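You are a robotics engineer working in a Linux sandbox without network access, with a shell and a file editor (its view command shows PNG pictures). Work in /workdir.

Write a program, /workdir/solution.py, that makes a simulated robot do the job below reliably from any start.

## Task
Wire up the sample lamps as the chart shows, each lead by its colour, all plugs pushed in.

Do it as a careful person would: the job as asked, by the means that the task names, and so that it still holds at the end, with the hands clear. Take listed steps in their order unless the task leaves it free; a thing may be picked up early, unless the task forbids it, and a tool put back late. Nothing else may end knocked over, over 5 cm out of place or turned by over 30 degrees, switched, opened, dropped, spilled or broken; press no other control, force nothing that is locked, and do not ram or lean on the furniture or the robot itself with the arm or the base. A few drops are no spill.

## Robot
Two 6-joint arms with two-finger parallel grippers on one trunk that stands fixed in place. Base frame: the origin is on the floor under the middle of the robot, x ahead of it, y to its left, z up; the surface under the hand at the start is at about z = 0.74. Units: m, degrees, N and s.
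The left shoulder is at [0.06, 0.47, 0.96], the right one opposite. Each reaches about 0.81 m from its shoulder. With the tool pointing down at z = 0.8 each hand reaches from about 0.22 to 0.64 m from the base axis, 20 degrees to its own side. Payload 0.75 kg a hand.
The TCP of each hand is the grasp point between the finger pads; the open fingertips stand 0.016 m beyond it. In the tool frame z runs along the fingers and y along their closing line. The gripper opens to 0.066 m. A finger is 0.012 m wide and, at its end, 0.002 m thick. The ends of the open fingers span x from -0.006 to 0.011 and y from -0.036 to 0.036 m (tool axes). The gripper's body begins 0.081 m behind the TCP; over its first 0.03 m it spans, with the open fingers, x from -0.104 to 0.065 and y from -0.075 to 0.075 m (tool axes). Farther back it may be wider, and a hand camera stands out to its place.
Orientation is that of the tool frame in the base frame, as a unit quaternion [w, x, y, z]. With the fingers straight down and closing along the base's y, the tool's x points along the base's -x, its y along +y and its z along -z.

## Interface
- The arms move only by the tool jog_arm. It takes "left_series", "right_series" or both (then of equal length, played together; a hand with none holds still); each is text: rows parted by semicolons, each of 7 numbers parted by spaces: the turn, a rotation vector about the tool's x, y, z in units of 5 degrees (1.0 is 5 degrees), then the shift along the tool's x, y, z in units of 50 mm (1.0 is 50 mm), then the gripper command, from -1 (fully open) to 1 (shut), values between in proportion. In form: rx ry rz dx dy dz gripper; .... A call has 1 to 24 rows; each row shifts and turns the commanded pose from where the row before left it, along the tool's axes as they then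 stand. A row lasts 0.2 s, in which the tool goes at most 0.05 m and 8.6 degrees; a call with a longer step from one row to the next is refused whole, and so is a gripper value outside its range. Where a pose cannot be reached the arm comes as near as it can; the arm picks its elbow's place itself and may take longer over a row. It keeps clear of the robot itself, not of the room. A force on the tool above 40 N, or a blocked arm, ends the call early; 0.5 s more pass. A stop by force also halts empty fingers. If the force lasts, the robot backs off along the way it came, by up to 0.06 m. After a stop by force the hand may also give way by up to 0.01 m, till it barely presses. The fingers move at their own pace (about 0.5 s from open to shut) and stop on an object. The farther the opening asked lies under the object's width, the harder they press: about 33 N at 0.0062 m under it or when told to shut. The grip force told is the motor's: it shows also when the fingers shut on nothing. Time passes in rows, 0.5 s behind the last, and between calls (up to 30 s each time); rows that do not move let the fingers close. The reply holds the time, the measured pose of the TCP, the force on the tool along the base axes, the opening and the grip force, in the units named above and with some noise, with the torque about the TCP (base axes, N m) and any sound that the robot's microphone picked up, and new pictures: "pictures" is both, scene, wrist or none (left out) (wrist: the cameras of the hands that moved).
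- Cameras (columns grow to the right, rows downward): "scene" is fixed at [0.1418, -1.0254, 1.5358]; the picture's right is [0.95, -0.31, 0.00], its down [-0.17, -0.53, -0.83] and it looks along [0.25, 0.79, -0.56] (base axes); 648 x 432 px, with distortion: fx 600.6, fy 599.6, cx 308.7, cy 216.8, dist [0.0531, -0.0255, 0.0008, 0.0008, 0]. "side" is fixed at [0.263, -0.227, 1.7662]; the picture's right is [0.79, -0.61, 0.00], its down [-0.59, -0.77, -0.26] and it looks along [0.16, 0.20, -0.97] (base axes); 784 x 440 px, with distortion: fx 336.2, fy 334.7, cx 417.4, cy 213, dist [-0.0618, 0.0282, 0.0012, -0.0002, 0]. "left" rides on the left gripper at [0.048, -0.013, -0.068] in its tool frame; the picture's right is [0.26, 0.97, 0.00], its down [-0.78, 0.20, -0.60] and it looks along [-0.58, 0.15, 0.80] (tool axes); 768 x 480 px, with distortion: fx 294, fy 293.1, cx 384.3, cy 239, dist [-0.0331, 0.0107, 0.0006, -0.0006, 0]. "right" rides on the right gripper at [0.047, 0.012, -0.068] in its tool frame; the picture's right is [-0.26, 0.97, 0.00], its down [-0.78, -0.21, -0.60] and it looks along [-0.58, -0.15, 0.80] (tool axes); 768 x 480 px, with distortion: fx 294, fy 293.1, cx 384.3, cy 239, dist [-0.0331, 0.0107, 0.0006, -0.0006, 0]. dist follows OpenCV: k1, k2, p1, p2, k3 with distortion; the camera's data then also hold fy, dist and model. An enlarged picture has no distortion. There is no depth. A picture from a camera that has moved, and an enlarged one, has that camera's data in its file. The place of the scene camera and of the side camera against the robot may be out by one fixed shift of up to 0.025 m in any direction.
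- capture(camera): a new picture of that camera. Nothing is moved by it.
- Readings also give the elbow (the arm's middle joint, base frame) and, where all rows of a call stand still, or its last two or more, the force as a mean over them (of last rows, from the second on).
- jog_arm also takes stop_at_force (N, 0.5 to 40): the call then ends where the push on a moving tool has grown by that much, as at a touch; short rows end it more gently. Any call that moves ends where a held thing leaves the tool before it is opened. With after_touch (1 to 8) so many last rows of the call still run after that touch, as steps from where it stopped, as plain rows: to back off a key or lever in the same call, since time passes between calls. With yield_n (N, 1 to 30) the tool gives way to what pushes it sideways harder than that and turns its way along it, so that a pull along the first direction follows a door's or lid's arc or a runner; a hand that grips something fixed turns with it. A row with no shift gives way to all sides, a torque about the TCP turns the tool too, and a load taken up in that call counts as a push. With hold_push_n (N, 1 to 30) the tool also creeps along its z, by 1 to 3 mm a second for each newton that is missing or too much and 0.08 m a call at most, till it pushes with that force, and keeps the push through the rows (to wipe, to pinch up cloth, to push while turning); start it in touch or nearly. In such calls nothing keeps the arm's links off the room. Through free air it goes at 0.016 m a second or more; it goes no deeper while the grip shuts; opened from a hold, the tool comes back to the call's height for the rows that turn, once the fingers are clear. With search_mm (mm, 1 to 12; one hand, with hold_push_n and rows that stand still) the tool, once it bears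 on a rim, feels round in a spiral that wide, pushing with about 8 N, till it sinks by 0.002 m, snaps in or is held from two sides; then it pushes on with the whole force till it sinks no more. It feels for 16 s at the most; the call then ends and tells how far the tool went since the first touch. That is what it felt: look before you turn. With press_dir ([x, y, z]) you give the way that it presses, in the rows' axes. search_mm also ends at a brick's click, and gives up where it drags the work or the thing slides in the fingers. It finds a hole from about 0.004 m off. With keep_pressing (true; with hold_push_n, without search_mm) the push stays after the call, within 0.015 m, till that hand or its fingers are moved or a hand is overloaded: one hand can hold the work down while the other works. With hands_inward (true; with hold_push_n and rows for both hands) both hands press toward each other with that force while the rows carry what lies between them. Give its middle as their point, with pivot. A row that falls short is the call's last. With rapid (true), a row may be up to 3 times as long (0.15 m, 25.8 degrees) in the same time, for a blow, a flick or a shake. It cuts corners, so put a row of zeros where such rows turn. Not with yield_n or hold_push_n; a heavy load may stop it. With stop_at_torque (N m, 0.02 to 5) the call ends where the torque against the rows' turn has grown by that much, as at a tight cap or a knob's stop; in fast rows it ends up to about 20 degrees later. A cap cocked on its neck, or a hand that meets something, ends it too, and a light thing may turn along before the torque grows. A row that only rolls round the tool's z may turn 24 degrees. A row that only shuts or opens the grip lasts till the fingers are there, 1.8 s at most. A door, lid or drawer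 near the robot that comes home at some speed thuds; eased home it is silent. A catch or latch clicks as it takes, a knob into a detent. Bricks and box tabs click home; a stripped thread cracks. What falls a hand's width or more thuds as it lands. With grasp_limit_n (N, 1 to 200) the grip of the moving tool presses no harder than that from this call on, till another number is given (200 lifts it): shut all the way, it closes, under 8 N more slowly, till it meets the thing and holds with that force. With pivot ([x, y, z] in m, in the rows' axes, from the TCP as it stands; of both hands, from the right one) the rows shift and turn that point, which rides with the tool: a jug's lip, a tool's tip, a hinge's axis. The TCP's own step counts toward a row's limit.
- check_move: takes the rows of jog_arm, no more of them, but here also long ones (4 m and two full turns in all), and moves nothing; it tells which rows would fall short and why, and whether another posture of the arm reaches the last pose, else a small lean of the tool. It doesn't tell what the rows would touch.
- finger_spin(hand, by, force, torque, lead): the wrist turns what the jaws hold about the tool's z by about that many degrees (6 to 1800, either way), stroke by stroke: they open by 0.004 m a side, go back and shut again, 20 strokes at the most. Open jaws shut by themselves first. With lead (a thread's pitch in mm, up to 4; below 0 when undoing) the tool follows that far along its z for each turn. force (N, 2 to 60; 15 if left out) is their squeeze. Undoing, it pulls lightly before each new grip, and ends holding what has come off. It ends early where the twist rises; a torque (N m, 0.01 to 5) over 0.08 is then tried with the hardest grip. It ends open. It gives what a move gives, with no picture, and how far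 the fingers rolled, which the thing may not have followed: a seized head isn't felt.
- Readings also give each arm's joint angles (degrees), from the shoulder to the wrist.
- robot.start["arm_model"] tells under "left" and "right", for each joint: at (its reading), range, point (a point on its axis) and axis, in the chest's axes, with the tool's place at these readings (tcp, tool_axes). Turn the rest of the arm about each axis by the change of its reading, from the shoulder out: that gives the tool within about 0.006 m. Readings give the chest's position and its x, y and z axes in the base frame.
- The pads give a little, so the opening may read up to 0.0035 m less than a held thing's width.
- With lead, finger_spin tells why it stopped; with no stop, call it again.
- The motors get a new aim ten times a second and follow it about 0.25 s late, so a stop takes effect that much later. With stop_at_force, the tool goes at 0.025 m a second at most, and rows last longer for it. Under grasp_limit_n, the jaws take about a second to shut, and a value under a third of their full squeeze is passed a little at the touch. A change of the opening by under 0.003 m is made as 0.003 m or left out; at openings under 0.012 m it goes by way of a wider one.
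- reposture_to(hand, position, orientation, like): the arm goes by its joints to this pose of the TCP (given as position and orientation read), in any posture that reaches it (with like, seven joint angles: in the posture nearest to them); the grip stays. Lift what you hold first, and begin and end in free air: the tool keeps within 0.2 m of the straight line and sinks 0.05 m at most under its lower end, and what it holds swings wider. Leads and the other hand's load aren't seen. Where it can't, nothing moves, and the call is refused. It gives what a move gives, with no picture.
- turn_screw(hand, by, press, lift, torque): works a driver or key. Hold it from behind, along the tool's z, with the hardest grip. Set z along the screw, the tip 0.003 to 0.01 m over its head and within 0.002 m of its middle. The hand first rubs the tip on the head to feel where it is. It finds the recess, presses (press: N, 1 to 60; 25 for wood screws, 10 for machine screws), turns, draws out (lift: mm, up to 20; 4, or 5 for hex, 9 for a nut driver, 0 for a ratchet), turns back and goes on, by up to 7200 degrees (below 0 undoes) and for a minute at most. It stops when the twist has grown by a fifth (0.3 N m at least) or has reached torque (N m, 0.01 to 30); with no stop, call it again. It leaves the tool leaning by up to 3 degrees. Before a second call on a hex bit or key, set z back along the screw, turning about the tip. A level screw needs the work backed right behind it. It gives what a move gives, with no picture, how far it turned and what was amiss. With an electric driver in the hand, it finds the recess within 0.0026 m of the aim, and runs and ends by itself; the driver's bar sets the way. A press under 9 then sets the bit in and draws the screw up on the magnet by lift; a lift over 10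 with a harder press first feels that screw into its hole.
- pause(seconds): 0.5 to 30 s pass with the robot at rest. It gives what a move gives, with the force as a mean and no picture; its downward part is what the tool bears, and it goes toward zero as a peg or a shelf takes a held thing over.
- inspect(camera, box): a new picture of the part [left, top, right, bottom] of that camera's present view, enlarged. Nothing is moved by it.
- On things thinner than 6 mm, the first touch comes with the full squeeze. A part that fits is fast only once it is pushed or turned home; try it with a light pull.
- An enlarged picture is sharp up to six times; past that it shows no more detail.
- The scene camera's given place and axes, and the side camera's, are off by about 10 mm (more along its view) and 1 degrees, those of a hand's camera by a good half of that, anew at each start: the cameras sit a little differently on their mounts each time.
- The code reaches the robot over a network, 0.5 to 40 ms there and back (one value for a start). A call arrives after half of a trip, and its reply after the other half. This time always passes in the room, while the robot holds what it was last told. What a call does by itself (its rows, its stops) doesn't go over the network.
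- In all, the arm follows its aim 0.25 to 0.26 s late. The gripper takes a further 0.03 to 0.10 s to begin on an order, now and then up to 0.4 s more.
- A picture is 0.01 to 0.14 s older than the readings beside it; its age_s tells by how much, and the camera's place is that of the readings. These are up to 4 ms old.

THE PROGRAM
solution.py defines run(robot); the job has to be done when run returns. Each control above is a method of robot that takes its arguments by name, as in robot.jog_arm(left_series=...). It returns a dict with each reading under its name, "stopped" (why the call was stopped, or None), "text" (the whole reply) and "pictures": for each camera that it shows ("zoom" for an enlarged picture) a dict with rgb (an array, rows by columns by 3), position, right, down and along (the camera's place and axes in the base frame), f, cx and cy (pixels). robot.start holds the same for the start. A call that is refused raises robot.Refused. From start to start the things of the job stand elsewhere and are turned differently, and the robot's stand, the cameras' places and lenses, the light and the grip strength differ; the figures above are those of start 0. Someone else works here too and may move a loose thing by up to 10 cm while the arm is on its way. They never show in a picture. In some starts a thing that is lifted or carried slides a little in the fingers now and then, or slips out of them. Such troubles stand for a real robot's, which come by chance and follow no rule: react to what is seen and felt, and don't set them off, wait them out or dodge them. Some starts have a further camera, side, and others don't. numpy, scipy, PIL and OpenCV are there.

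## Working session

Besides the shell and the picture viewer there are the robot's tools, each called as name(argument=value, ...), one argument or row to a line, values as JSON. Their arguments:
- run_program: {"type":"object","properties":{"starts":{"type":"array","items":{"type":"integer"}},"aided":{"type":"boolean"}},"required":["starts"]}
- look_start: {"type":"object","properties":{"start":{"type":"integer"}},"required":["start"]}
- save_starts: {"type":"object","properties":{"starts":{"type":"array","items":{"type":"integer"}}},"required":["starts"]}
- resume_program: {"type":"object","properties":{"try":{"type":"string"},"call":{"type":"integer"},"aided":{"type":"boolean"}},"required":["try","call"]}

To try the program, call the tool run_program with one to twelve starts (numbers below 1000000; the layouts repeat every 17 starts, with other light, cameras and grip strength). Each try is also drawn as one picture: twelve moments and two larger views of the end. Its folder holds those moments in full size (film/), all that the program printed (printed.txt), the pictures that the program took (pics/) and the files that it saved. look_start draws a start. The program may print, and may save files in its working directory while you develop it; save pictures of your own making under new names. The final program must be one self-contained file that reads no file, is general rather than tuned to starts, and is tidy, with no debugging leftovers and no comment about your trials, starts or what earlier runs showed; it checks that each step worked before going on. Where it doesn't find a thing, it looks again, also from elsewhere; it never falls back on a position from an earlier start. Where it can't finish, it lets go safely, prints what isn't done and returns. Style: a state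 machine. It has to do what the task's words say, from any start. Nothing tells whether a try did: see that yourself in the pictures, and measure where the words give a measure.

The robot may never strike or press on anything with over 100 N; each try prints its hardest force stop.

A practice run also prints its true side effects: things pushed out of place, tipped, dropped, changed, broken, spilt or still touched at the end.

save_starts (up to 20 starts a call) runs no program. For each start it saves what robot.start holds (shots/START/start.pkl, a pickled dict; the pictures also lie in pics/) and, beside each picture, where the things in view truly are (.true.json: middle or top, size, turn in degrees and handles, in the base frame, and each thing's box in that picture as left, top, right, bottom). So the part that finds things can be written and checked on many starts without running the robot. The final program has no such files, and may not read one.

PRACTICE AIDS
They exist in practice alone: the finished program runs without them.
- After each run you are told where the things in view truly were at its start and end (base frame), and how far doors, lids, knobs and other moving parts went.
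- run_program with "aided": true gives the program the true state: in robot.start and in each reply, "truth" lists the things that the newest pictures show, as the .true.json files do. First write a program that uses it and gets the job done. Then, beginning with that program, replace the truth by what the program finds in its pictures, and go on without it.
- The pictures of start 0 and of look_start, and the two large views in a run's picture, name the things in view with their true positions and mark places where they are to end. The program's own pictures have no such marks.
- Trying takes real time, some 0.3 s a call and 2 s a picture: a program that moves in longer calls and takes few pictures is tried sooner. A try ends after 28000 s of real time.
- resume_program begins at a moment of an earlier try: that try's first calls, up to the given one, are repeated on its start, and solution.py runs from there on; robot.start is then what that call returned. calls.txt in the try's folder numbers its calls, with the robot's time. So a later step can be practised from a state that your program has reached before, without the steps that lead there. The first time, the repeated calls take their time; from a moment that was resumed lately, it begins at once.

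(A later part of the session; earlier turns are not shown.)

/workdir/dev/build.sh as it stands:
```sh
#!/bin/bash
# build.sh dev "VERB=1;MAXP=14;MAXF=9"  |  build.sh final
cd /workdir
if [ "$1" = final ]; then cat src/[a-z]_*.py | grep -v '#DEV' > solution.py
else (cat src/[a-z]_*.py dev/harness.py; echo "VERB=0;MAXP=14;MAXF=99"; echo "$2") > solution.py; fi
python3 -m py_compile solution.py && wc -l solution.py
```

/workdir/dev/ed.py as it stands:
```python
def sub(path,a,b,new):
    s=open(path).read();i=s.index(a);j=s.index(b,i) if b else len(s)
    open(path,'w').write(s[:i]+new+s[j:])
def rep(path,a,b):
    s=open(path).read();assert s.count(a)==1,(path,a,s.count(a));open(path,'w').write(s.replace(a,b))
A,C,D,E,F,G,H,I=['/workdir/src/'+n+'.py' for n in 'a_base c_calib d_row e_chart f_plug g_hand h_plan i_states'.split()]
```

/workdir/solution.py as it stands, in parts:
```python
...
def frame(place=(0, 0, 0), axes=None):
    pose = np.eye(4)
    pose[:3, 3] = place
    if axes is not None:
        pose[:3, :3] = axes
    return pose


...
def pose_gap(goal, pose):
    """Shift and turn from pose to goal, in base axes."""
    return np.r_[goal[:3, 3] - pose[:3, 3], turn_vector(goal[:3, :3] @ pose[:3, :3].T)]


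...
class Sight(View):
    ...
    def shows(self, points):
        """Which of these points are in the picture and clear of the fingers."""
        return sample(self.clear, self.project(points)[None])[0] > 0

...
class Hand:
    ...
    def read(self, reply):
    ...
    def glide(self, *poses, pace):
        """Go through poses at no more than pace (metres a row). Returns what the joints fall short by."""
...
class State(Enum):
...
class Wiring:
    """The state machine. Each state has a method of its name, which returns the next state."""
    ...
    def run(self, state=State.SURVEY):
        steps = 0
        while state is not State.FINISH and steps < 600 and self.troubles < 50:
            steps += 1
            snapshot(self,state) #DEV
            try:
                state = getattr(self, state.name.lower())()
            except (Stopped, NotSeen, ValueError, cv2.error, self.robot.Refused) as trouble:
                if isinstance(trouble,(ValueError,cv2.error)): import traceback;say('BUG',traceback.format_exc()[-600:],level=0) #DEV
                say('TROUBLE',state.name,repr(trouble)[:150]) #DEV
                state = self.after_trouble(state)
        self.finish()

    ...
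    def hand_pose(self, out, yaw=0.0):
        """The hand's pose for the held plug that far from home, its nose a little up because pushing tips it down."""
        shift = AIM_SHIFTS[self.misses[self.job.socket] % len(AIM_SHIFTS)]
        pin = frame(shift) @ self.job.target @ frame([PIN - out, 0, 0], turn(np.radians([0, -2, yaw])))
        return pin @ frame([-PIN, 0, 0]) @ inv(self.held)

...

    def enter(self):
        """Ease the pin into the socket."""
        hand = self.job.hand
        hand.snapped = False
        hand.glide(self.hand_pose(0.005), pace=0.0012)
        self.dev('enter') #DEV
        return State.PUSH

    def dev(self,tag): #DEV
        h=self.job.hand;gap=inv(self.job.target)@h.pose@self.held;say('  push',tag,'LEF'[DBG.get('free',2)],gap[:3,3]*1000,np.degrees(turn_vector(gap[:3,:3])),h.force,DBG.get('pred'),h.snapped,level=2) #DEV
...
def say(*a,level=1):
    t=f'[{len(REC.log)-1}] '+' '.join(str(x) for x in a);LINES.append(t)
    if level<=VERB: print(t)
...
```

```bash
cd /workdir && python3 - <<'E'
exec(open('dev/ed.py').read())
sub(I,"    def enter(self):","    def dev(",'''    def enter(self):
        """Ease the pin into the socket. If the arm has strayed beside it, no force is used."""
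        hand, goal = self.job.hand, self.hand_pose(0.005)
        hand.snapped = False
        hand.glide(goal, pace=0.0012)
        self.dev('enter') #DEV
        return State.PUSH if abs(pose_gap(goal, hand.pose)[1]) < 0.0025 else State.WITHDRAW

''')
sub(I,"            except (Stopped, NotSeen, ValueError","                state = self.after_trouble",'''            except (Stopped, NotSeen, ValueError, IndexError, cv2.error, self.robot.Refused):
                import sys;trouble=sys.exc_info()[1] #DEV
                if isinstance(trouble,(ValueError,IndexError,cv2.error)): import traceback;say('BUG',traceback.format_exc()[-600:],level=0) #DEV
                say('TROUBLE',state.name,repr(trouble)[:150]) #DEV
''')
s=open(A).read()
if not s.startswith('"""'):
    open(A,'w').write('''"""Wire up the sample lamps as the chart shows.

The hands' cameras survey the bench, which yields the arms' errors, the sockets and the chart's wiring. Then one plug
after another is found by its colour, taken to its socket and pushed until it snaps, and all sockets are inspected.
Lengths are in metres, and poses are 4 x 4 matrices in the base frame. The state machine is the class Wiring.
"""
'''+s)
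E
bash dev/build.sh final; python3 -m pyflakes solution.py 2>&1 | head; awk 'length>120' solution.py; grep -n -E 'say\(|DBG|NOTES|MAXP|open\(' solution.py; python3 - <<'E'
import ast,re,collections
src=open('/workdir/solution.py').read();t=ast.parse(src)
names=collections.Counter(re.findall(r'[A-Za-z_]\w*',src))
print([n for n,c in names.items() if c==1 and re.search(rf'(def |class |^|self\.|import .*){n}\b( ?=|\(|:|,|$)',src,re.M) and not re.search(rf'(np|cv2)\.{n}',src)])
E
sed -n '/^# Poses of the left/,$p' solution.py
```

```text
1488 solution.py
python3.13: No module named pyflakes
        return points[shown], normals[shown] / scale, ends[shown], (0.0004 if colour == 'black' else 0.0002) + 0.3 / scale
    return np.median(np.vstack([view.on_sheet(sheet, view.rgb)[near & (view.detail(sheet) > 300)] for view in views]), 0)
        slid = best_plug(colour, sight, [plug.pose @ twist([x, 0, z, 0, tilt, 0]) for x, z, tilt in slides], SLID_SPREAD)
        job = cheapest(laying([lifting(hand, row, plug) for hand in hands], row, table, places) for plug, places in moves)
['approach', 'grasp', 'nudge', 'aim', 'enter', 'withdraw', 'release', 'recover', 'unhook', 'inspect']
# Poses of the left hand (x, y, z, yaw, pitch, roll), mirrored for the right; past the survey, x counts from the row.
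SURVEY_POSES = ((0.37, 0.38, 0.92, -10, 0, 0), (0.40, 0.33, 0.87, 20, 45, 0), (0.39, 0.33, 0.89, -40, 15, 0),
                (0.37, 0.24, 0.92, 30, 0, 0), (0.40, 0.22, 0.86, 10, 45, 15), (0.40, 0.15, 0.88, 40, 25, 0),
                (0.37, 0.10, 0.92, -20, 5, 0), (0.41, 0.07, 0.86, 0, 45, -10), (0.40, 0.06, 1.0, 0, 80, 0),
                (0.36, 0.18, 0.97, -10, 30, 0))
PARKED = 0.3, 0.42, 1.0, 0, 10, 0
WATCH_POSES = ((-0.12, 0.21, 1.06, -22, -10, -15), (-0.16, 0.25, 0.94, -10, -33, -14), (-0.11, 0.39, 0.94, 0, -15, 0),
               (-0.15, 0.15, 0.92, 0, -27, -24), (-0.08, 0.26, 0.9, 0, 0, 0), (-0.08, 0.14, 0.9, 0, 0, 0))
INSPECTION_POSES = (-0.06, 0.12, 0.87, 0, 22, 0), (-0.05, 0.31, 0.87, 0, 18, 0)
AIM_SHIFTS = np.array([[0, 0, 0], [0, 0, 0], [0, 0, 2.5], [0, 0, -2.5]]) / 1000
PUSHES = 8, 14, 18, 22, 25, 28, 30, 32, 34, 34, 34, 34
PULLS = 6, 14, 22
MOST_FAILURES = 12
OPENING, BOOT_OPENING = 0.023, 0.016


def on_own_side(hand, x, y, z, yaw, pitch, roll):
    return tool_pose([x, hand.sign * y, z], hand.sign * yaw, pitch, hand.sign * roll)


class State(Enum):
    SURVEY = auto()
    LOOK = auto()
    APPROACH = auto()
    GRASP = auto()
    NUDGE = auto()
    CARRY = auto()
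    AIM = auto()
    ENTER = auto()
    PUSH = auto()
    WITHDRAW = auto()
    RELEASE = auto()
    RECOVER = auto()
    UNHOOK = auto()
    INSPECT = auto()
    FINISH = auto()


class Wiring:
    """The state machine. Each state has a method of its name, which returns the next state."""

    def __init__(self, robot):
        self.robot, self.hands = robot, [Hand(robot, 'left'), Hand(robot, 'right')]
        self.views = [View(robot.start['pictures'][hand.side], hand.optics, hand.joints, hand.opening)
                      for hand in self.hands]
        self.row = self.wanted = self.table = self.job = self.held = self.free_side = self.covered = None
        self.seated, self.hanging = {}, []
        self.failures, self.fumbles, self.moved, self.misses = Counter(), Counter(), Counter(), Counter()
        self.surveys = self.searches = self.troubles = 0

    def run(self, state=State.SURVEY):
        steps = 0
        while state is not State.FINISH and steps < 600 and self.troubles < 50:
            steps += 1
            try:
                state = getattr(self, state.name.lower())()
            except (Stopped, NotSeen, ValueError, IndexError, cv2.error, self.robot.Refused):
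                state = self.after_trouble(state)
        self.finish()

    def after_trouble(self, state):
        self.troubles += 1
        if state is State.SURVEY:
            return State.SURVEY if self.surveys < 3 else State.FINISH
        if state in (State.ENTER, State.PUSH):
            return State.RELEASE if self.job.hand.snapped else State.WITHDRAW
        if state in (State.LOOK, State.INSPECT):
            return State.UNHOOK
        return State.LOOK if state is State.UNHOOK else State.RECOVER

    @property
    def empty(self):
        return {socket: colour for socket, colour in self.wanted.items() if socket not in self.seated}

    @property
    def hopeful(self):
        """The empty sockets whose leads have not been given up."""
        return {socket: colour for socket, colour in self.empty.items() if self.failures[colour] < MOST_FAILURES}

    def station(self, hand, pose):
        """Take a hand, open, to a pose that is given from the row."""
        pose = frame([self.row.face[0, 3], 0, 0]) @ on_own_side(hand, *pose)
        if hand.grip > -1 or norm(pose_gap(pose, hand.pose)) > 0.04:
            hand.grip = -1.0
            hand.move(pose)
        if hand.adrift:
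            hand.set_posture(pose)

    def survey(self):
        """Picture the row and the chart from many sides; find the arms' errors, the sockets and the wiring."""
        shift = frame(np.array([-0.02, 0, 0.02]) * self.surveys)
        self.surveys += 1
        for hand in self.hands:
            hand.set_posture(on_own_side(hand, *PARKED))
        for hand in self.hands:
            for pose in SURVEY_POSES:
                hand.move(shift @ on_own_side(hand, *pose))
                self.views.append(hand.look())
            hand.move(on_own_side(hand, *PARKED))
        arms = [hand.optics for hand in self.hands]
        points, certainty = calibrate(self.views, arms)
        self.row = Row(self.views, arms, certainty)
        self.wanted = read_chart(self.views, points, self.row)
        for hand in self.hands:
            hand.white = table_white([view for view in self.views if view.optics is hand.optics], self.row.face)
        return State.LOOK

    def look(self):
        """Find the plugs that are still to go in, from other places too if need be, and choose a job."""
        if not self.hopeful or any(hand.popped for hand in self.hands):
            return State.INSPECT
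        self.table = Table(self.row.face, set(self.empty.values()), self.seated.values(), self.hanging)
        begun, self.hanging = {self.wanted[socket] for socket in self.seated}, []
        for pose in WATCH_POSES:
            for hand in self.hands:
                self.station(hand, pose)
            for hand in self.hands:
                self.table.add(hand.look())
            missing = set(Counter(self.hopeful.values()) - Counter(plug.colour for plug in self.table.plugs))
            if not (missing if pose is WATCH_POSES[0] else missing & begun) and self.choose():
                return State.APPROACH
        self.failures.update(dict.fromkeys(missing & begun, 3))
        if self.choose():
            return State.APPROACH
        self.searches += 1
        return State.INSPECT

    def choose(self):
        self.job = choose_job(self.hands, self.row, self.table, self.wanted, self.hopeful, self.failures, self.moved)
        return self.job

    def approach(self):
        """Hover over the plug and fit its pose from close by. If the grip does not suit that, choose anew."""
        job, hand = self.job, self.job.hand
        self.station(self.hands[hand is self.hands[0]], WATCH_POSES[0])
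        hand.set_opening(OPENING)
        for allowed in 0.012, 0.012, 0.03:
            hand.move(job.plug.level @ job.fingers @ frame([0, 0, -0.045]), within=0.006)
            sight = hand.look()
            plug = refit_lying(sight, self.row.face, job.plug, self.seated.values())
            moved = norm(pose_gap(plug.level, job.plug.level) * [1, 1, 1, 0.04, 0.04, 0.04])
            self.table.plugs[self.table.plugs.index(job.plug)], job.plug = plug, plug
            if strain(hand, self.row, plug.level @ job.fingers) > 12:
                self.failures[plug.colour] += 1
                self.station(hand, WATCH_POSES[0])
                return State.APPROACH if self.choose() else State.LOOK
            if moved < allowed:
                self.choose_grip(sight)
                return State.GRASP
        raise NotSeen('the plug lying still')

    def choose_grip(self, sight):
        """A plug that is hemmed in, or was missed, is first laid elsewhere: taken by its top, or else by its boot."""
        job, plug, patient = self.job, self.job.plug, self.moved[self.job.plug.colour] < 6
        job.fingers, clutter = clearest_grip(sight, plug, job.fingers)
        cover = foreign(sight, plug, plug.level @ frame([job.fingers[0, 3], 0, 0.009]), 0.016, 0.018)
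        left, right = (foreign(sight, plug, frame(plug.place + [0, y, 0.005]), 0.032, 0.036) for y in (0.018, -0.018))
        self.covered = patient and cover > 0.125 and clutter.min() < 0.12
        self.free_side = np.copysign(1, right - left)
        hindrance = self.fumbles[plug.colour] + (patient and clutter.sum() > 0.24 and not self.covered)
        if hindrance % 2:
            job.fingers[2, 3] += 0.004
        elif hindrance:
            job.fingers[0, 3] = -0.021
            job.hand.set_opening(BOOT_OPENING)
        if hindrance and job.socket is not None:
            self.lay_aside()

    def lay_aside(self):
        """Change the job to laying its plug on a free spot near the socket, or else back where it lay."""
        back = replace(self.job, target=self.job.plug.level, socket=None)
        self.job = laying([self.job], self.row, self.table, self.job.target[1, 3] + ASIDE) or back

    def grasp(self):
        """Take the plug, unless a cord would be taken with it, and draw it from under whatever crosses it."""
        job, hand, colour = self.job, self.job.hand, self.job.plug.colour
        goal = job.plug.level @ job.fingers
        self.fumbles[colour] += 1
        hand.move(goal @ frame([0, 0, -0.015]), pace=0.015, within=0.002)
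        hand.glide(goal, pace=0.005)
        if norm(pose_gap(goal, hand.pose)[:3]) > 0.005:
            raise Stopped('the fingers rest on something')
        if self.covered:
            self.fumbles[colour] -= 1
            return State.NUDGE
        hand.set_opening(0)
        hand.widths += [hand.opening] * hand.holds_plug
        alone = hand.holds_plug and (hand.opening < np.median(hand.widths) + 0.00035 or self.failures[colour] > 3)
        if not (alone or job.socket is None and 0.003 < hand.opening < 0.008):
            self.failures[colour] += 1
            return State.NUDGE
        self.held, self.fumbles[colour] = between_pads(inv(hand.pose) @ job.plug.level), 0
        x, y, _ = -0.035 * job.plug.pose[:3, 0]
        hand.glide(frame([min(x, 0), y, 0.005]) @ hand.pose, pace=0.012)
        return State.CARRY

    def nudge(self):
        """Push the plug aside with an open finger; a cord that runs along it springs back."""
        hand = self.job.hand
        self.moved[self.job.plug.colour] += self.covered
        hand.set_opening(OPENING)
        hand.glide(frame([0, 0.04 * self.free_side, 0]) @ hand.pose, pace=0.008)
        self.let_go(hand)
        return State.LOOK

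    def carry(self):
        """Carry the plug low and well before the row, to just outside its socket or down to the table."""
        job, hand = self.job, self.job.hand
        if job.socket is None:
            goal = job.target @ job.fingers
            goal[2, 3] += max(0, self.row.table + 0.001 - carry(goal @ self.held, np.vstack([BODY, BOOT]))[:, 2].min())
        else:
            goal = job.target @ frame([-0.02, 0, 0]) @ inv(self.held)
        aloft = hand.pose, goal.copy()
        for pose in aloft:
            pose[0, 3] -= np.clip(0.07 - self.row.before(pose[:3, 3]), 0, 0.03)
            pose[2, 3] = self.row.table + 0.06
        hand.move(*aloft, pace=0.025)
        hand.move(goal, pace=0.012)
        return State.RELEASE if job.socket is None else State.AIM

    def aim(self):
        """See how the plug lies in the fingers, and set its pin right before the socket."""
        job, hand = self.job, self.job.hand
        self.held = refit_held(hand.look(), job.plug.colour, self.held)
        x, _, z = inv(self.held)[:3, 3]
        fits = -0.013 < x < 0.007 and z < 0.003 and np.isfinite(strain(hand, self.row, job.target @ inv(self.held)))
        if not (hand.holds_plug and fits):
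            raise NotSeen('the plug well in the fingers')
        hand.move(self.hand_pose(0.013), pace=0.002, within=0.0013)
        return State.ENTER

    def hand_pose(self, out, yaw=0.0):
        """The hand's pose for the held plug that far from home, its nose a little up because pushing tips it down."""
        shift = AIM_SHIFTS[self.misses[self.job.socket] % len(AIM_SHIFTS)]
        pin = frame(shift) @ self.job.target @ frame([PIN - out, 0, 0], turn(np.radians([0, -2, yaw])))
        return pin @ frame([-PIN, 0, 0]) @ inv(self.held)

    def still_out(self):
        return -(inv(self.job.target) @ self.job.hand.pose @ self.held)[0, 3]

    def enter(self):
        """Ease the pin into the socket. If the arm has strayed beside it, no force is used."""
        hand, goal = self.job.hand, self.hand_pose(0.005)
        hand.snapped = False
        hand.glide(goal, pace=0.0012)
        return State.PUSH if abs(pose_gap(goal, hand.pose)[1]) < 0.0025 else State.WITHDRAW

    def push(self):
        """Push harder step by step, at last with a wiggle, until the plug snaps home."""
        hand, axis, force = self.job.hand, self.job.target[:3, 0], 0
        for step, firmer in enumerate(PUSHES):
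            force = firmer if norm(hand.force) < 35 or step < 3 else force
            hand.push(self.hand_pose(self.still_out() - 0.001, 2 * (-1) ** step * (step > 5)), axis, force)
            beside_hole, sliding = step > 1 and self.still_out() > 0.0075, self.still_out() < -0.004
            if hand.snapped or beside_hole or sliding:
                break
        if hand.snapped:
            hand.push(self.hand_pose(self.still_out() - 0.001), axis, min(force, 15))
        hand.push(hand.pose, axis, 0)
        return State.RELEASE if hand.snapped else State.WITHDRAW

    def withdraw(self):
        """Pull on a plug that did not snap. If it stays, it is fast; if not, it is aimed or gripped anew."""
        job, hand = self.job, self.job.hand
        for force in PULLS:
            if hand.holds_plug and self.still_out() < 0.008:
                hand.push(self.hand_pose(self.still_out() + 0.004), -job.target[:3, 0], force)
        hand.push(hand.pose, job.target[:3, 0], 0)
        if hand.holds_plug and abs(self.still_out()) < 0.003:
            return State.RELEASE
        hand.glide(self.hand_pose(max(self.still_out(), 0.02)), pace=0.005)
        self.misses[job.socket] += 1
        return State.CARRY if hand.holds_plug and self.misses[job.socket] % 2 else State.RECOVER

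    def release(self):
        """Let go of a plug that is fast in its socket or lies on the table."""
        job = self.job
        if job.socket is None:
            self.moved[job.plug.colour] += 1
        else:
            self.seated[job.socket] = job.target
        self.let_go(job.hand)
        return State.LOOK

    def let_go(self, hand):
        if hand.grip == 1:
            hand.set_opening(OPENING)
        hand.glide(hand.pose @ frame([0, 0, -0.045]), pace=0.015)

    def recover(self):
        """Lay a plug that is still held on a free spot; otherwise let go and look again."""
        job, hand = self.job, self.job.hand
        self.failures[job.plug.colour] += 1
        if hand.holds_plug and job.socket is not None:
            self.lay_aside()
            return State.CARRY
        at_socket = self.row.before(hand.pose[:3, 3]) < 0.03
        with suppress(Stopped):
            self.let_go(hand)
        return State.INSPECT if at_socket else State.LOOK

    def unhook(self):
        """Free an empty hand that was stopped: a cord slides off the fingers once they point the way it pulls."""
        for hand in self.hands:
            pull = hand.force / max(norm(hand.force), 1)
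            place, axes = hand.pose[:3, 3] + pull * [0, 0.02, 0], hand.pose[:3, :3]
            poses = [frame(place, turn(share * np.cross(axes[:, 2], pull)) @ axes) for share in (0.85, 0.6, 0.3)]
            poses = [pose for pose in poses if np.isfinite(strain(hand, self.row, pose))]
            if hand.adrift and poses:
                hand.move(poses[0], poses[0] @ frame([0, 0, -0.05]), pace=0.015)
        return State.LOOK

    def inspect(self):
        """Look at every socket from close by; what is not home there is done again."""
        sights = []
        for hand in self.hands:
            self.station(hand, WATCH_POSES[0])
        for hand in self.hands:
            for pose in INSPECTION_POSES:
                self.station(hand, pose)
                sights.append(hand.look())
            self.station(hand, WATCH_POSES[0])
            hand.popped = False
        for socket, colour in self.wanted.items():
            home = self.seated.pop(socket, seat(self.row, socket))
            plug = find_in_socket(sorted(sights, key=lambda sight: norm(sight.eye - home[:3, 3]))[:2], colour, home)
            if plug and (inv(home) @ plug.pose)[0, 3] > -0.003:
                self.seated[socket] = home
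            elif plug:
                self.hanging.append(plug)
        return State.LOOK if self.hopeful and self.searches < 3 else State.FINISH

    def finish(self):
        """Let go, take the hands clear, and tell what is not done."""
        for hand in self.hands:
            with suppress(Stopped, self.robot.Refused):
                if hand.grip > -1:
                    self.let_go(hand)
                hand.move(on_own_side(hand, *PARKED))
        if self.wanted is None:
            print('Not done: the sockets or the chart could not be made out.')
        elif self.empty:
            print('Not done:', ', '.join(f'{colour} plug in socket {socket + 1} from the left'
                                         for socket, colour in self.empty.items()))
        else:
            print('All leads are plugged in as the chart shows.')


def run(robot):
    Wiring(robot).run()
```

```bash
cd /workdir; ls; wc -l solution.py src/*; cat dev/build.sh; awk 'length>120{print FILENAME": "FNR": "length}' src/*
```

```text
__pycache__
dev
pics
runs
shots
solution.py
src
start0
v
  1488 solution.py
   129 src/a_base.py
   186 src/c_calib.py
   166 src/d_row.py
    58 src/e_chart.py
   310 src/f_plug.py
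   154 src/g_hand.py
   151 src/h_plan.py
   376 src/i_states.py
  3018 total
#!/bin/bash
# build.sh dev "VERB=1;MAXP=14;MAXF=9"  |  build.sh final
cd /workdir
if [ "$1" = final ]; then cat src/[a-z]_*.py | grep -v '#DEV' > solution.py
else (cat src/[a-z]_*.py dev/harness.py; echo "VERB=0;MAXP=14;MAXF=99"; echo "$2") > solution.py; fi
python3 -m py_compile solution.py && wc -l solution.py
src/e_chart.py: 52: 223
src/f_plug.py: 90: 122
src/f_plug.py: 164: 121
src/f_plug.py: 244: 121
src/f_plug.py: 250: 140
src/g_hand.py: 74: 138
src/h_plan.py: 129: 122
src/i_states.py: 62: 144
src/i_states.py: 112: 131
src/i_states.py: 139: 330
src/i_states.py: 153: 175
src/i_states.py: 173: 126
src/i_states.py: 267: 206
```

```bash
cd /workdir; sed -n 1,520p solution.py
```

```text
"""Wire up the sample lamps as the chart shows.

The hands' cameras survey the bench, which yields the arms' errors, the sockets and the chart's wiring. Then one plug
after another is found by its colour, taken to its socket and pushed until it snaps, and all sockets are inspected.
Lengths are in metres, and poses are 4 x 4 matrices in the base frame. The state machine is the class Wiring.
"""
from collections import Counter
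from contextlib import suppress
from dataclasses import dataclass, replace
from enum import Enum, auto
from itertools import combinations, product

import cv2
import numpy as np
from scipy.optimize import least_squares
from scipy.sparse import coo_matrix
from scipy.sparse.csgraph import connected_components
from scipy.spatial.transform import Rotation

inv = np.linalg.inv
norm = np.linalg.norm

TABLE_Z = 0.74
SOCKET_HEIGHT = 0.03
HUES = {'red': (-25, 13, 0.08), 'orange': (13, 40, 0.08), 'yellow': (40, 80, 0.08),
        'green': (80, 180, 0.06), 'blue': (180, 245, 0.3), 'purple': (245, 320, 0.08)}
LYING_SPREAD = (6, 6, 0.7, 3, 2, 15)
ROLLED_SPREAD = (6, 6, 1.5, 10, 6, 15)
PROPPED_SPREAD = (6, 6, 5, 8, 10, 15)
HELD_SPREAD = (0.7, 0.5, 0.7, 1, 1.5, 1)
SLID_SPREAD = (3, 0.5, 3, 1, 6, 1)
SEATED_SPREAD = (1.5, 1, 1, 8, 2, 2)
JOINTS = [0, 1, 3, 4, 5, 6]
FINGERTIP = (0.0035, 0.0, 0.016)
FINGER = np.array([[-1.3, 0, 16], [8.5, 0, 16], [8.5, 1.3, 16], [-1.3, 1.3, 16],
                   [-32, 2, -80], [16, 3, -56], [12, 70, -56], [-32, 130, -60]]) / 1000
FINGER_EDGES = np.array([[[-4.45, 0.72, 6], [-1.3, 0, 16]], [[-1.3, 0, 16], [8.5, 0, 16]],
                         [[8.5, 1.3, 16], [8.7, 8.4, 8]]]) / 1000


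class NotSeen(Exception):
    """Something that is needed does not show in the pictures."""


class Stopped(Exception):
    """A move did not reach its end."""


def turn(vector):
    """Rotation matrix of a rotation vector."""
    return cv2.Rodrigues(np.asarray(vector, float))[0]


def turn_vector(matrix):
    return Rotation.from_matrix(matrix).as_rotvec()


def frame(place=(0, 0, 0), axes=None):
    pose = np.eye(4)
    pose[:3, 3] = place
    if axes is not None:
        pose[:3, :3] = axes
    return pose


def twist(step):
    return frame(step[:3], turn(step[3:]))


def carry(pose, points):
    return np.asarray(points) @ pose[:3, :3].T + pose[:3, 3]


def heading(place, yaw=0.0, roll=0.0):
    """Frame whose x points level at that yaw and which is rolled about it (degrees)."""
    return frame(place, turn([0, 0, np.radians(yaw)]) @ turn([np.radians(roll), 0, 0]))


def tool_pose(place, yaw=0.0, pitch=0.0, roll=0.0):
    """Fingers down, then tipped forward by pitch (degrees)."""
    down = turn([0, -np.radians(pitch), 0]) @ np.diag([-1.0, 1.0, -1.0])
    return heading(place, yaw, roll) @ frame(axes=down)


def pose_gap(goal, pose):
    """Shift and turn from pose to goal, in base axes."""
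    return np.r_[goal[:3, 3] - pose[:3, 3], turn_vector(goal[:3, :3] @ pose[:3, :3].T)]


def camera_pose(picture):
    axes = np.array([picture['right'], picture['down'], picture['along']]).T
    return frame(picture['position'], Rotation.from_matrix(axes).as_matrix())


class Chain:
    """Kinematics of one arm, from its joints to the TCP."""

    def __init__(self, start, side):
        model, chest = start['arm_model'][side], np.round(start['chest position'], 3)
        self.rest = np.radians(model['at'])[JOINTS]
        self.limits = np.radians(model['range'])[JOINTS]
        self.points = np.array(model['point'])[JOINTS] + chest
        self.axes = np.array(model['axis'])[JOINTS]
        self.axes /= norm(self.axes, axis=1)[:, None]
        axes = Rotation.from_matrix(np.array(model['tool_axes']).T).as_matrix()
        self.tool = frame(model['tcp'] + chest, axes)

    def pose_and_jacobian(self, joints):
        pose, points, axes = np.eye(4), [], []
        for point, axis, angle in zip(self.points, self.axes, joints - self.rest):
            points.append(carry(pose, point))
            axes.append(pose[:3, :3] @ axis)
            rotation = turn(axis * angle)
            pose = pose @ frame(point - rotation @ point, rotation)
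        pose = pose @ self.tool
        return pose, np.hstack([np.cross(axes, pose[:3, 3] - np.array(points)), axes]).T

    def pose(self, joints):
        return self.pose_and_jacobian(joints)[0]

    def solve(self, goal, joints):
        for _ in range(40):
            pose, jacobian = self.pose_and_jacobian(joints)
            gap = pose_gap(goal, pose)
            if np.abs(gap).max() < 1e-6:
                break
            step = np.linalg.solve(jacobian.T @ jacobian + 1e-6 * np.eye(6), jacobian.T @ gap)
            joints = joints + step * min(1, 0.3 / np.abs(step).max())
        return joints


class Optics:
    """Where an arm's hand and camera truly are, given its errors: of the joints, the camera's mount and the base."""

    SPREAD = np.r_[np.radians([1, 0.5, 0.5, 3, 3, 3]), [0.006] * 3, np.radians([0.6] * 3),
                   [0.006, 0.006, 0.004], np.radians([0.5, 0.5, 0.01])]

    def __init__(self, start, side):
        self.chain = Chain(start, side)
        self.nominal_mount = inv(self.chain.tool) @ camera_pose(start['pictures'][side])
        self.correct(np.zeros(len(self.SPREAD)))

    def correct(self, errors):
        self.errors, self.offsets = errors.copy(), errors[:6].copy()
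        self.mount = self.nominal_mount @ twist(errors[6:12])
        shoulder = frame(self.chain.points[0])
        self.base = shoulder @ twist(errors[12:]) @ inv(shoulder)

    def camera(self, joints):
        """Camera pose, and how it shifts and turns with each of the errors."""
        tcp, by_joint = self.chain.pose_and_jacobian(joints + self.offsets)
        pose = tcp @ self.mount
        by_joint[:3] += np.cross(by_joint[3:].T, pose[:3, 3] - tcp[:3, 3]).T
        by_base = np.eye(6)
        by_base[:3, 3:] = np.cross(np.eye(3), pose[:3, 3] - self.chain.points[0]).T
        return self.base @ pose, np.hstack([by_joint, np.kron(np.eye(2), pose[:3, :3]), by_base])


def all_errors(arms):
    return np.concatenate([arm.errors for arm in arms])


def correct_all(arms, errors, views):
    for arm, part in zip(arms, errors.reshape(len(arms), -1)):
        arm.correct(part)
    for view in views:
        view.locate()


class View:
    """An undistorted picture of a hand's camera, with the joint angles and the opening it was taken at."""

    def __init__(self, picture, optics, joints, opening):
        self.optics, self.joints, self.opening = optics, joints, opening
        self.lens = np.array([[picture['f'], 0, picture['cx']],
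                              [0, picture.get('fy', picture['f']), picture['cy']], [0, 0, 1.0]])
        self.rgb = picture['rgb']
        if 'dist' in picture:
            size = self.rgb.shape[1::-1]
            maps = cv2.initUndistortRectifyMap(self.lens, np.array(picture['dist']), None, self.lens, size, cv2.CV_32F)
            self.rgb = cv2.remap(self.rgb, *maps, cv2.INTER_CUBIC, borderMode=cv2.BORDER_REPLICATE)
        self.locate()

    def locate(self):
        self.pose, self.jacobian = self.optics.camera(self.joints)
        self.eye = self.pose[:3, 3]
        self.tcp = self.pose @ inv(self.optics.mount)

    def project(self, points):
        local = (points - self.eye) @ self.pose[:3, :3] @ self.lens.T
        return local[..., :2] / np.maximum(local[..., 2:], 1e-3)

    def directions(self, pixels):
        """Image coordinates at unit depth."""
        return (np.asarray(pixels) - self.lens[:2, 2]) / self.lens.diagonal()[:2]

    def free(self, margin=0.002, fingers=(1, -1)):
        """Mask of the pixels that no finger hides."""
        mask = np.ones(self.rgb.shape[:2], np.uint8)
        for sign in fingers:
            corners = (FINGER + [0, self.opening / 2, 0]) * [1, sign, 1]
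            corners = (corners[:, None] + margin * np.vstack([np.eye(3), -np.eye(3)])).reshape(-1, 3)
            cv2.fillConvexPoly(mask, cv2.convexHull(np.int32(self.project(carry(self.tcp, corners)))), 0)
        return mask

    def on_sheet(self, sheet, image):
        """An image of this view, redrawn on a flat sheet in the room."""
        steps = sheet.pose[:3, :2] * -sheet.cell
        to_pixels = self.lens @ self.pose[:3, :3].T @ np.c_[steps, sheet.place([0, 0]) - self.eye]
        drawn = cv2.warpPerspective(image, to_pixels, sheet.size, flags=cv2.INTER_LINEAR | cv2.WARP_INVERSE_MAP)
        columns, rows = np.arange(sheet.size[0]), np.arange(sheet.size[1])[:, None]
        drawn[to_pixels[2, 0] * columns + to_pixels[2, 1] * rows + to_pixels[2, 2] < 0.01] = 0
        return drawn

    def detail(self, sheet):
        """Pixels to the metre with which each cell of a sheet is seen; zero where it is not."""
        rays = sheet.places() - self.eye
        facing = np.abs(rays @ sheet.pose[:3, 2]) / norm(rays, axis=2) ** 2
        return self.on_sheet(sheet, cv2.erode(self.free(), np.ones((5, 5)), borderValue=0)) * facing * self.lens[0, 0]


class Sheet:
    """A gridded rectangle in the room, about its pose: x points to its left, y to its top."""

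    def __init__(self, pose, width, height, cell):
        self.pose, self.cell, self.size = pose, cell, (round(width / cell), round(height / cell))
        self.middle = (np.array(self.size) - 1) / 2

    def place(self, cells):
        return (self.middle - cells) * self.cell @ self.pose[:3, :2].T + self.pose[:3, 3]

    def places(self):
        return self.place(np.dstack(np.meshgrid(*map(np.arange, self.size))))

    def cells(self, points):
        return self.middle - (points - self.pose[:3, 3]) @ self.pose[:3, :2] / self.cell


def upright(place, yaw=0.0, lean=0.0):
    """Pose of a sheet that faces the robot and leans back by so many degrees."""
    return heading(place, yaw) @ frame(axes=turn([0, np.radians(lean), 0]) @ np.eye(3)[:, [1, 2, 0]])


def track_features(views):
    """Features seen in three views or more, as arrays of view number, track number and direction."""
    sift = cv2.SIFT_create(1500, contrastThreshold=0.015, enable_precise_upscale=True)
    spots, looks = [], []
    for view in views:
        keys, descriptors = sift.detectAndCompute(cv2.cvtColor(view.rgb, cv2.COLOR_RGB2GRAY), None)
        spots.append(view.directions([key.pt for key in keys]))
        looks.append(np.sqrt(descriptors / descriptors.sum(1, keepdims=True)))
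    first = np.cumsum([0] + [len(spot) for spot in spots])
    links = []
    for a, b in combinations(range(len(views)), 2):
        alike, each = looks[a] @ looks[b].T, np.arange(len(looks[a]))
        best = alike.argmax(1)
        nearest = 1 - alike[each, best]
        alike[each, best] = 0
        second = 1 - alike.max(1)
        moved = norm(spots[a] - spots[b][best], axis=1) > 0.01
        pairs = np.flatnonzero((nearest < 0.6 * second) & moved)
        if len(pairs) < 15:
            continue
        here, there = spots[a][pairs], spots[b][best[pairs]]
        agree = cv2.findEssentialMat(here, there, np.eye(3), cv2.USAC_FAST, 0.99, 0.003, 300)[1]
        if agree is not None and agree.sum() >= 12:
            pairs = pairs[agree.ravel() > 0]
            links.append([first[a] + pairs, first[b] + best[pairs]])
    links = np.hstack(links)
    graph = coo_matrix((np.ones(links.shape[1]), links), shape=(first[-1], first[-1]))
    track = connected_components(graph, directed=False)[1]
    seen_in = np.repeat(np.arange(len(views)), np.diff(first))
    counts = coo_matrix((np.ones(len(track)), (track, seen_in))).toarray()
    keep = ((counts.max(1) == 1) & (counts.sum(1) >= 3))[track]
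    return seen_in[keep], np.unique(track[keep], return_inverse=True)[1], np.vstack(spots)[keep]


def sum_by(index, values):
    total = np.zeros((index.max() + 1,) + values.shape[1:])
    np.add.at(total, index, values)
    return total


def calibrate(views, arms):
    """Bundle adjustment of both arms' errors. Returns the scene's points and the errors' inverse covariance."""
    seen_in, track, spots = track_features(views)
    column = np.array([arms.index(view.optics) for view in views])[seen_in]
    prior = np.tile(Optics.SPREAD, 2) ** -2.0
    weight = np.ones(len(track))
    for scale in np.geomspace(0.06, 0.0015, 30):
        axes = np.array([view.pose[:3, :3] for view in views])[seen_in]
        eyes = np.array([view.eye for view in views])[seen_in]
        rays = np.einsum('nij,nj->ni', axes, np.c_[spots, np.ones(len(spots))])
        rays /= norm(rays, axis=1)[:, None]
        across = (np.eye(3) - rays[:, :, None] * rays[:, None]) * weight[:, None, None]
        points = np.linalg.solve(sum_by(track, across) + 1e-9 * np.eye(3), sum_by(track, across @ eyes[..., None]))
        offset = points[track, :, 0] - eyes
        local = np.einsum('nji,nj->ni', axes, offset)
        depth = np.maximum(local[:, 2], 0.03)
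        miss = local[:, :2] / depth[:, None] - spots
        trust = (local[:, 2] > 0.03) / (1 + (norm(miss, axis=1) / scale) ** 2) ** 2 + 1e-9
        weight = trust / depth ** 2
        by_point = (axes.transpose(0, 2, 1)[:, :2] - spots[:, :, None] * axes[:, None, :, 2]) / depth[:, None, None]
        by_camera = np.concatenate([-by_point, np.cross(by_point, offset[:, None])], 2)
        by_error = np.zeros((len(track), 2, 2, len(Optics.SPREAD)))
        by_error[np.arange(len(track)), :, column] = by_camera @ np.array([view.jacobian for view in views])[seen_in]
        rows = np.concatenate([by_point, by_error.reshape(-1, 2, len(prior)), miss[..., None]], 2)
        blocks = sum_by(track, rows.transpose(0, 2, 1) @ rows * (trust / 0.002 ** 2)[:, None, None])
        removed = blocks[:, 3:, :3] @ np.linalg.solve(blocks[:, :3, :3] + 1e-3 * np.eye(3), blocks[:, :3, 3:])
        normal = (blocks[:, 3:, 3:] - removed).sum(0)
        certainty, errors = normal[:-1, :-1] + np.diag(prior), all_errors(arms)
        correct_all(arms, errors - np.linalg.solve(certainty, normal[:-1, -1] + prior * errors), views)
    sound = (sum_by(track, (trust > 0.4) * 1.0) >= 3) & (np.linalg.eigvalsh(blocks[:, :3, :3])[:, 0] > 0.003 ** -2)
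    return points[sound, :, 0], certainty


def grey(rgb):
    return cv2.cvtColor(rgb, cv2.COLOR_RGB2GRAY).astype(np.float32)


def blur(image, sigma):
    return cv2.GaussianBlur(image, (0, 0), sigma)


def mosaic(views, sheet):
    """The sheet as all the views together show it, the closest counting most."""
    total = count = 0
    for view in views:
        weight = (view.detail(sheet)[..., None] / 1000) ** 4
        total, count = total + weight * view.on_sheet(sheet, view.rgb), count + weight
    return (total / np.maximum(count, 1e-9)).astype(np.float32)


def find_face(views):
    """Pose of the upright plane in which the views agree best: the front of the units."""
    textures = []
    for view in views:
        light = np.log(grey(view.rgb) + 10)
        textures.append(np.tanh(5 * (blur(light, 1) - blur(light, 4))) * view.free())
    depths, agreement = np.arange(0.42, 0.68, 0.002), []
    for depth in depths:
        sheet = Sheet(upright([depth, 0, TABLE_Z + 0.04]), 1.0, 0.05, 0.001)
        drawn = np.array([view.on_sheet(sheet, texture) for view, texture in zip(views, textures)])
        agreement.append((drawn.sum(0) ** 2 - (drawn ** 2).sum(0)).sum(0) / ((drawn ** 2).sum((0, 1)) + 10))
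    agreement, sideways = np.array(agreement), sheet.places()[0, :, 1]
    best = (-np.inf,)
    for yaw in np.arange(-15, 15.1, 0.2):
        steps = np.rint(-sideways * np.tan(np.radians(yaw)) / 0.002).astype(int)
        rows = np.clip(np.arange(len(depths))[:, None] + steps, 0, len(depths) - 1)
        score = np.take_along_axis(agreement, rows, 0).sum(1)
        best = max(best, (score.max(), depths[score.argmax()], yaw))
    return upright([best[1], 0, TABLE_Z + 0.04], best[2])


def sample(image, pixels):
    pixels = pixels.astype(np.float32)
    return cv2.remap(image, pixels[..., 0], pixels[..., 1], cv2.INTER_LINEAR, borderMode=cv2.BORDER_REPLICATE)


def likeness(image, template):
    """Normalised correlation with a template, centred on each pixel."""
    pad = len(template) // 2
    image = cv2.copyMakeBorder(image, pad, pad, pad, pad, cv2.BORDER_REPLICATE)
    return cv2.matchTemplate(image, template.astype(np.float32), cv2.TM_CCOEFF_NORMED)


def peaks(score, least, apart):
    """Column and row of each local maximum."""
    top = cv2.dilate(score, np.ones((2 * apart + 1, 2 * apart + 1)))
    return np.argwhere((score == top) & (score > least))[:, ::-1]


def radii(reach, cell):
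    steps = np.arange(-round(reach / cell), round(reach / cell) + 1) * cell
    return np.hypot(steps, steps[:, None])


def socket_score(rgb, cell):
    """Likeness to a dark hole with a grey rim, on a light panel or on a dark one."""
    radius, blue = radii(0.007, cell), rgb[..., 2].astype(np.float32)
    hole, rim = radius < 0.003, np.abs(radius - 0.0035) < 0.0005
    return np.max([likeness(blue, blur(share * rim - hole, 0.0005 / cell)) for share in (-0.6, 0.8)], 0)


def level_line(score, least, apart):
    """The peaks of a score that form the strongest level line, from left to right."""
    spots = peaks(score, least, apart)
    if not len(spots):
        raise NotSeen('a line of sockets or terminals')
    level = np.abs(spots[:, 1] - spots[:, 1, None]) < 8
    spots = spots[level[(level @ score[spots[:, 1], spots[:, 0]] ** 4).argmax()]]
    return spots[spots[:, 0].argsort()]


def find_sockets(views, face):
    sheet = Sheet(face, 1.1, 0.06, 0.0005)
    return sheet.place(level_line(socket_score(mosaic(views, sheet), sheet.cell), 0.76, 20))


def sight_socket(view, face, place):
    """The pixel at which a view shows the socket near that place, or None."""
    sheet = Sheet(frame(place, face[:3, :3]), 0.02, 0.02, 0.00025)
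    if view.detail(sheet)[16:-16, 16:-16].min() < 600:
        return None
    score = socket_score(view.on_sheet(sheet, view.rgb), sheet.cell)[26:-26, 26:-26]
    if score.max() < 0.7:
        return None
    top = np.maximum(score - score.max() + 0.04, 0)
    spot = np.array([top.sum(0), top.sum(1)]) @ np.arange(len(top)) / top.sum()
    return view.project(sheet.place(spot + 26))


def sight_fingers(views):
    """Points on the fingertips' edges (tool frame), with the pixel and the normal at which each shows."""
    view, image = views[0], np.median([grey(view.rgb) for view in views], 0).astype(np.float32)
    points, pixels, normals = [], [], []
    for sign in (1, -1):
        corners = (FINGER_EDGES + [0, view.opening / 2, 0]) * [1, sign, 1]
        for ends in corners:
            along = ends[0] + np.linspace(0.2, 0.8, 12)[:, None] * (ends[1] - ends[0])
            line = view.project(carry(view.tcp, along))
            normal = (line[-1] - line[0])[::-1] * [sign, -sign] / norm(line[-1] - line[0])
            steps = np.arange(-8, 8.1, 0.25)
            rise = np.gradient(sample(image, line[:, None] + steps[:, None] * normal).mean(0))
            top = np.maximum(rise - 0.6 * rise.max(), 0) + 1e-9
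            points.append(along.mean(0))
            pixels.append(view.project(carry(view.tcp, points[-1])) + normal * (top @ steps) / top.sum())
            normals.append(normal)
    return view, np.array(points), np.array(pixels), np.array(normals)


class Row:
    """The line of sockets, refined together with the arms' errors from all sightings of it."""

    def __init__(self, views, arms, certainty):
        self.arms, self.face = arms, find_face(views)
        self.places = find_sockets(views, self.face)
        self.rough = all_errors(arms)
        self.stiffness = np.linalg.cholesky(0.1 * certainty + np.diag(np.tile(Optics.SPREAD, 2) ** -2.0)).T
        self.fingers = [sight_fingers([view for view in views if view.optics is arm]) for arm in arms]
        self.sightings = []
        self.refine(views)

    @property
    def yaw(self):
        return np.degrees(np.arctan2(self.face[1, 2], self.face[0, 2]))

    @property
    def table(self):
        return self.face[2, 3] - SOCKET_HEIGHT

    def before(self, points):
        """How far points are in front of the row."""
        return (self.face[:3, 3] - points) @ self.face[:3, 2]

    def refine(self, views):
        for view in views:
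            seen = {k: sight_socket(view, self.face, place) for k, place in enumerate(self.places)}
            seen = {k: pixel for k, pixel in seen.items() if pixel is not None}
            if seen:
                self.sightings.append((view, list(seen), np.array(list(seen.values()))))
        along = (self.places - self.face[:3, 3]) @ self.face[:3, 0]
        guess = np.r_[all_errors(self.arms), self.face[0, 3], self.places[0, 2], self.yaw, along]
        fit = least_squares(self.misses, guess, loss='soft_l1', x_scale='jac', max_nfev=12)
        self.misses(fit.x)

    def misses(self, values):
        errors, (depth, height, yaw), along = np.split(values, [len(self.rough), len(self.rough) + 3])
        correct_all(self.arms, errors, {view for view, *_ in self.sightings + self.fingers})
        self.face = upright([depth, 0, height], yaw)
        self.places = self.face[:3, 3] + along[:, None] * self.face[:3, 0]
        misses = [self.stiffness @ (errors - self.rough), [(height - TABLE_Z - SOCKET_HEIGHT) / 0.001]]
        for view, numbers, pixels in self.sightings:
            misses.append((view.project(self.places[numbers]) - pixels).ravel() / 0.4)
        for view, points, pixels, normals in self.fingers:
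            misses.append(((view.project(carry(view.tcp, points)) - pixels) * normals).sum(1) / 0.7)
        return np.concatenate(misses)


def balanced(rgb, white):
    """A picture in units of a white. Where red is burnt out in a warm colour, it is estimated from the blue."""
    image = np.float32(rgb / white)
    burnt = (rgb[..., 0] > 248) & (rgb[..., 1] < 220) & (rgb[..., 2] < 130)
    image[..., 0] = np.maximum(image[..., 0], 3 * image[..., 2] * burnt)
    return image


def colour_shares(rgb, light=1.0):
    """How much each pixel is of each lead colour. In rgb a lit background is (1, 1, 1); light is its local level."""
    hue, saturation, value = cv2.split(cv2.cvtColor(np.float32(rgb), cv2.COLOR_RGB2HSV))
    chroma = saturation * value
    shares = {'black': np.clip((0.72 - value / light) / 0.2, 0, 1) * np.clip((0.36 - saturation) / 0.2, 0, 1)}
    for colour, (low, high, least) in HUES.items():
        inside = (hue - low) % 360 < high - low
        shares[colour] = inside * np.clip((saturation - 0.15) / 0.35, 0, 1) * np.clip((chroma - least) / 0.15, 0, 1)
    return shares


def find_board(points, row):
    """Pose of the leaning plane above the row that holds the most points."""
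    points = points[(points[:, 2] > TABLE_Z + 0.13) & (norm(points - row.face[:3, 3], axis=1) < 0.7)]
    if len(points) < 8:
        raise NotSeen('the chart')
    random, best = np.random.default_rng(0), np.zeros(len(points), bool)
    for _ in range(300):
        a, b, c = random.choice(points, 3, replace=False)
        normal = np.cross(b - a, c - a)
        best = max(best, np.abs((points - a) @ normal) < 0.004 * norm(normal), key=np.sum)
    middle = points[best].mean(0)
    normal = np.linalg.svd(points[best] - middle)[2][2]
    normal *= np.sign(normal[0])
    return upright(middle, np.degrees(np.arctan2(normal[1], normal[0])), -np.degrees(np.arcsin(normal[2])))


def read_chart(views, points, row):
    """The lead colour for each socket that gets one. The chart's terminals run in the sockets' order."""
    sheet = Sheet(find_board(points, row), 1.1, 0.45, 0.001)
    chart = mosaic(views, sheet)
    ring = np.abs(radii(0.009, sheet.cell) - 0.0058) < 0.0011
    score = likeness(grey(chart), -blur(ring * 1.0, 1.2))
```

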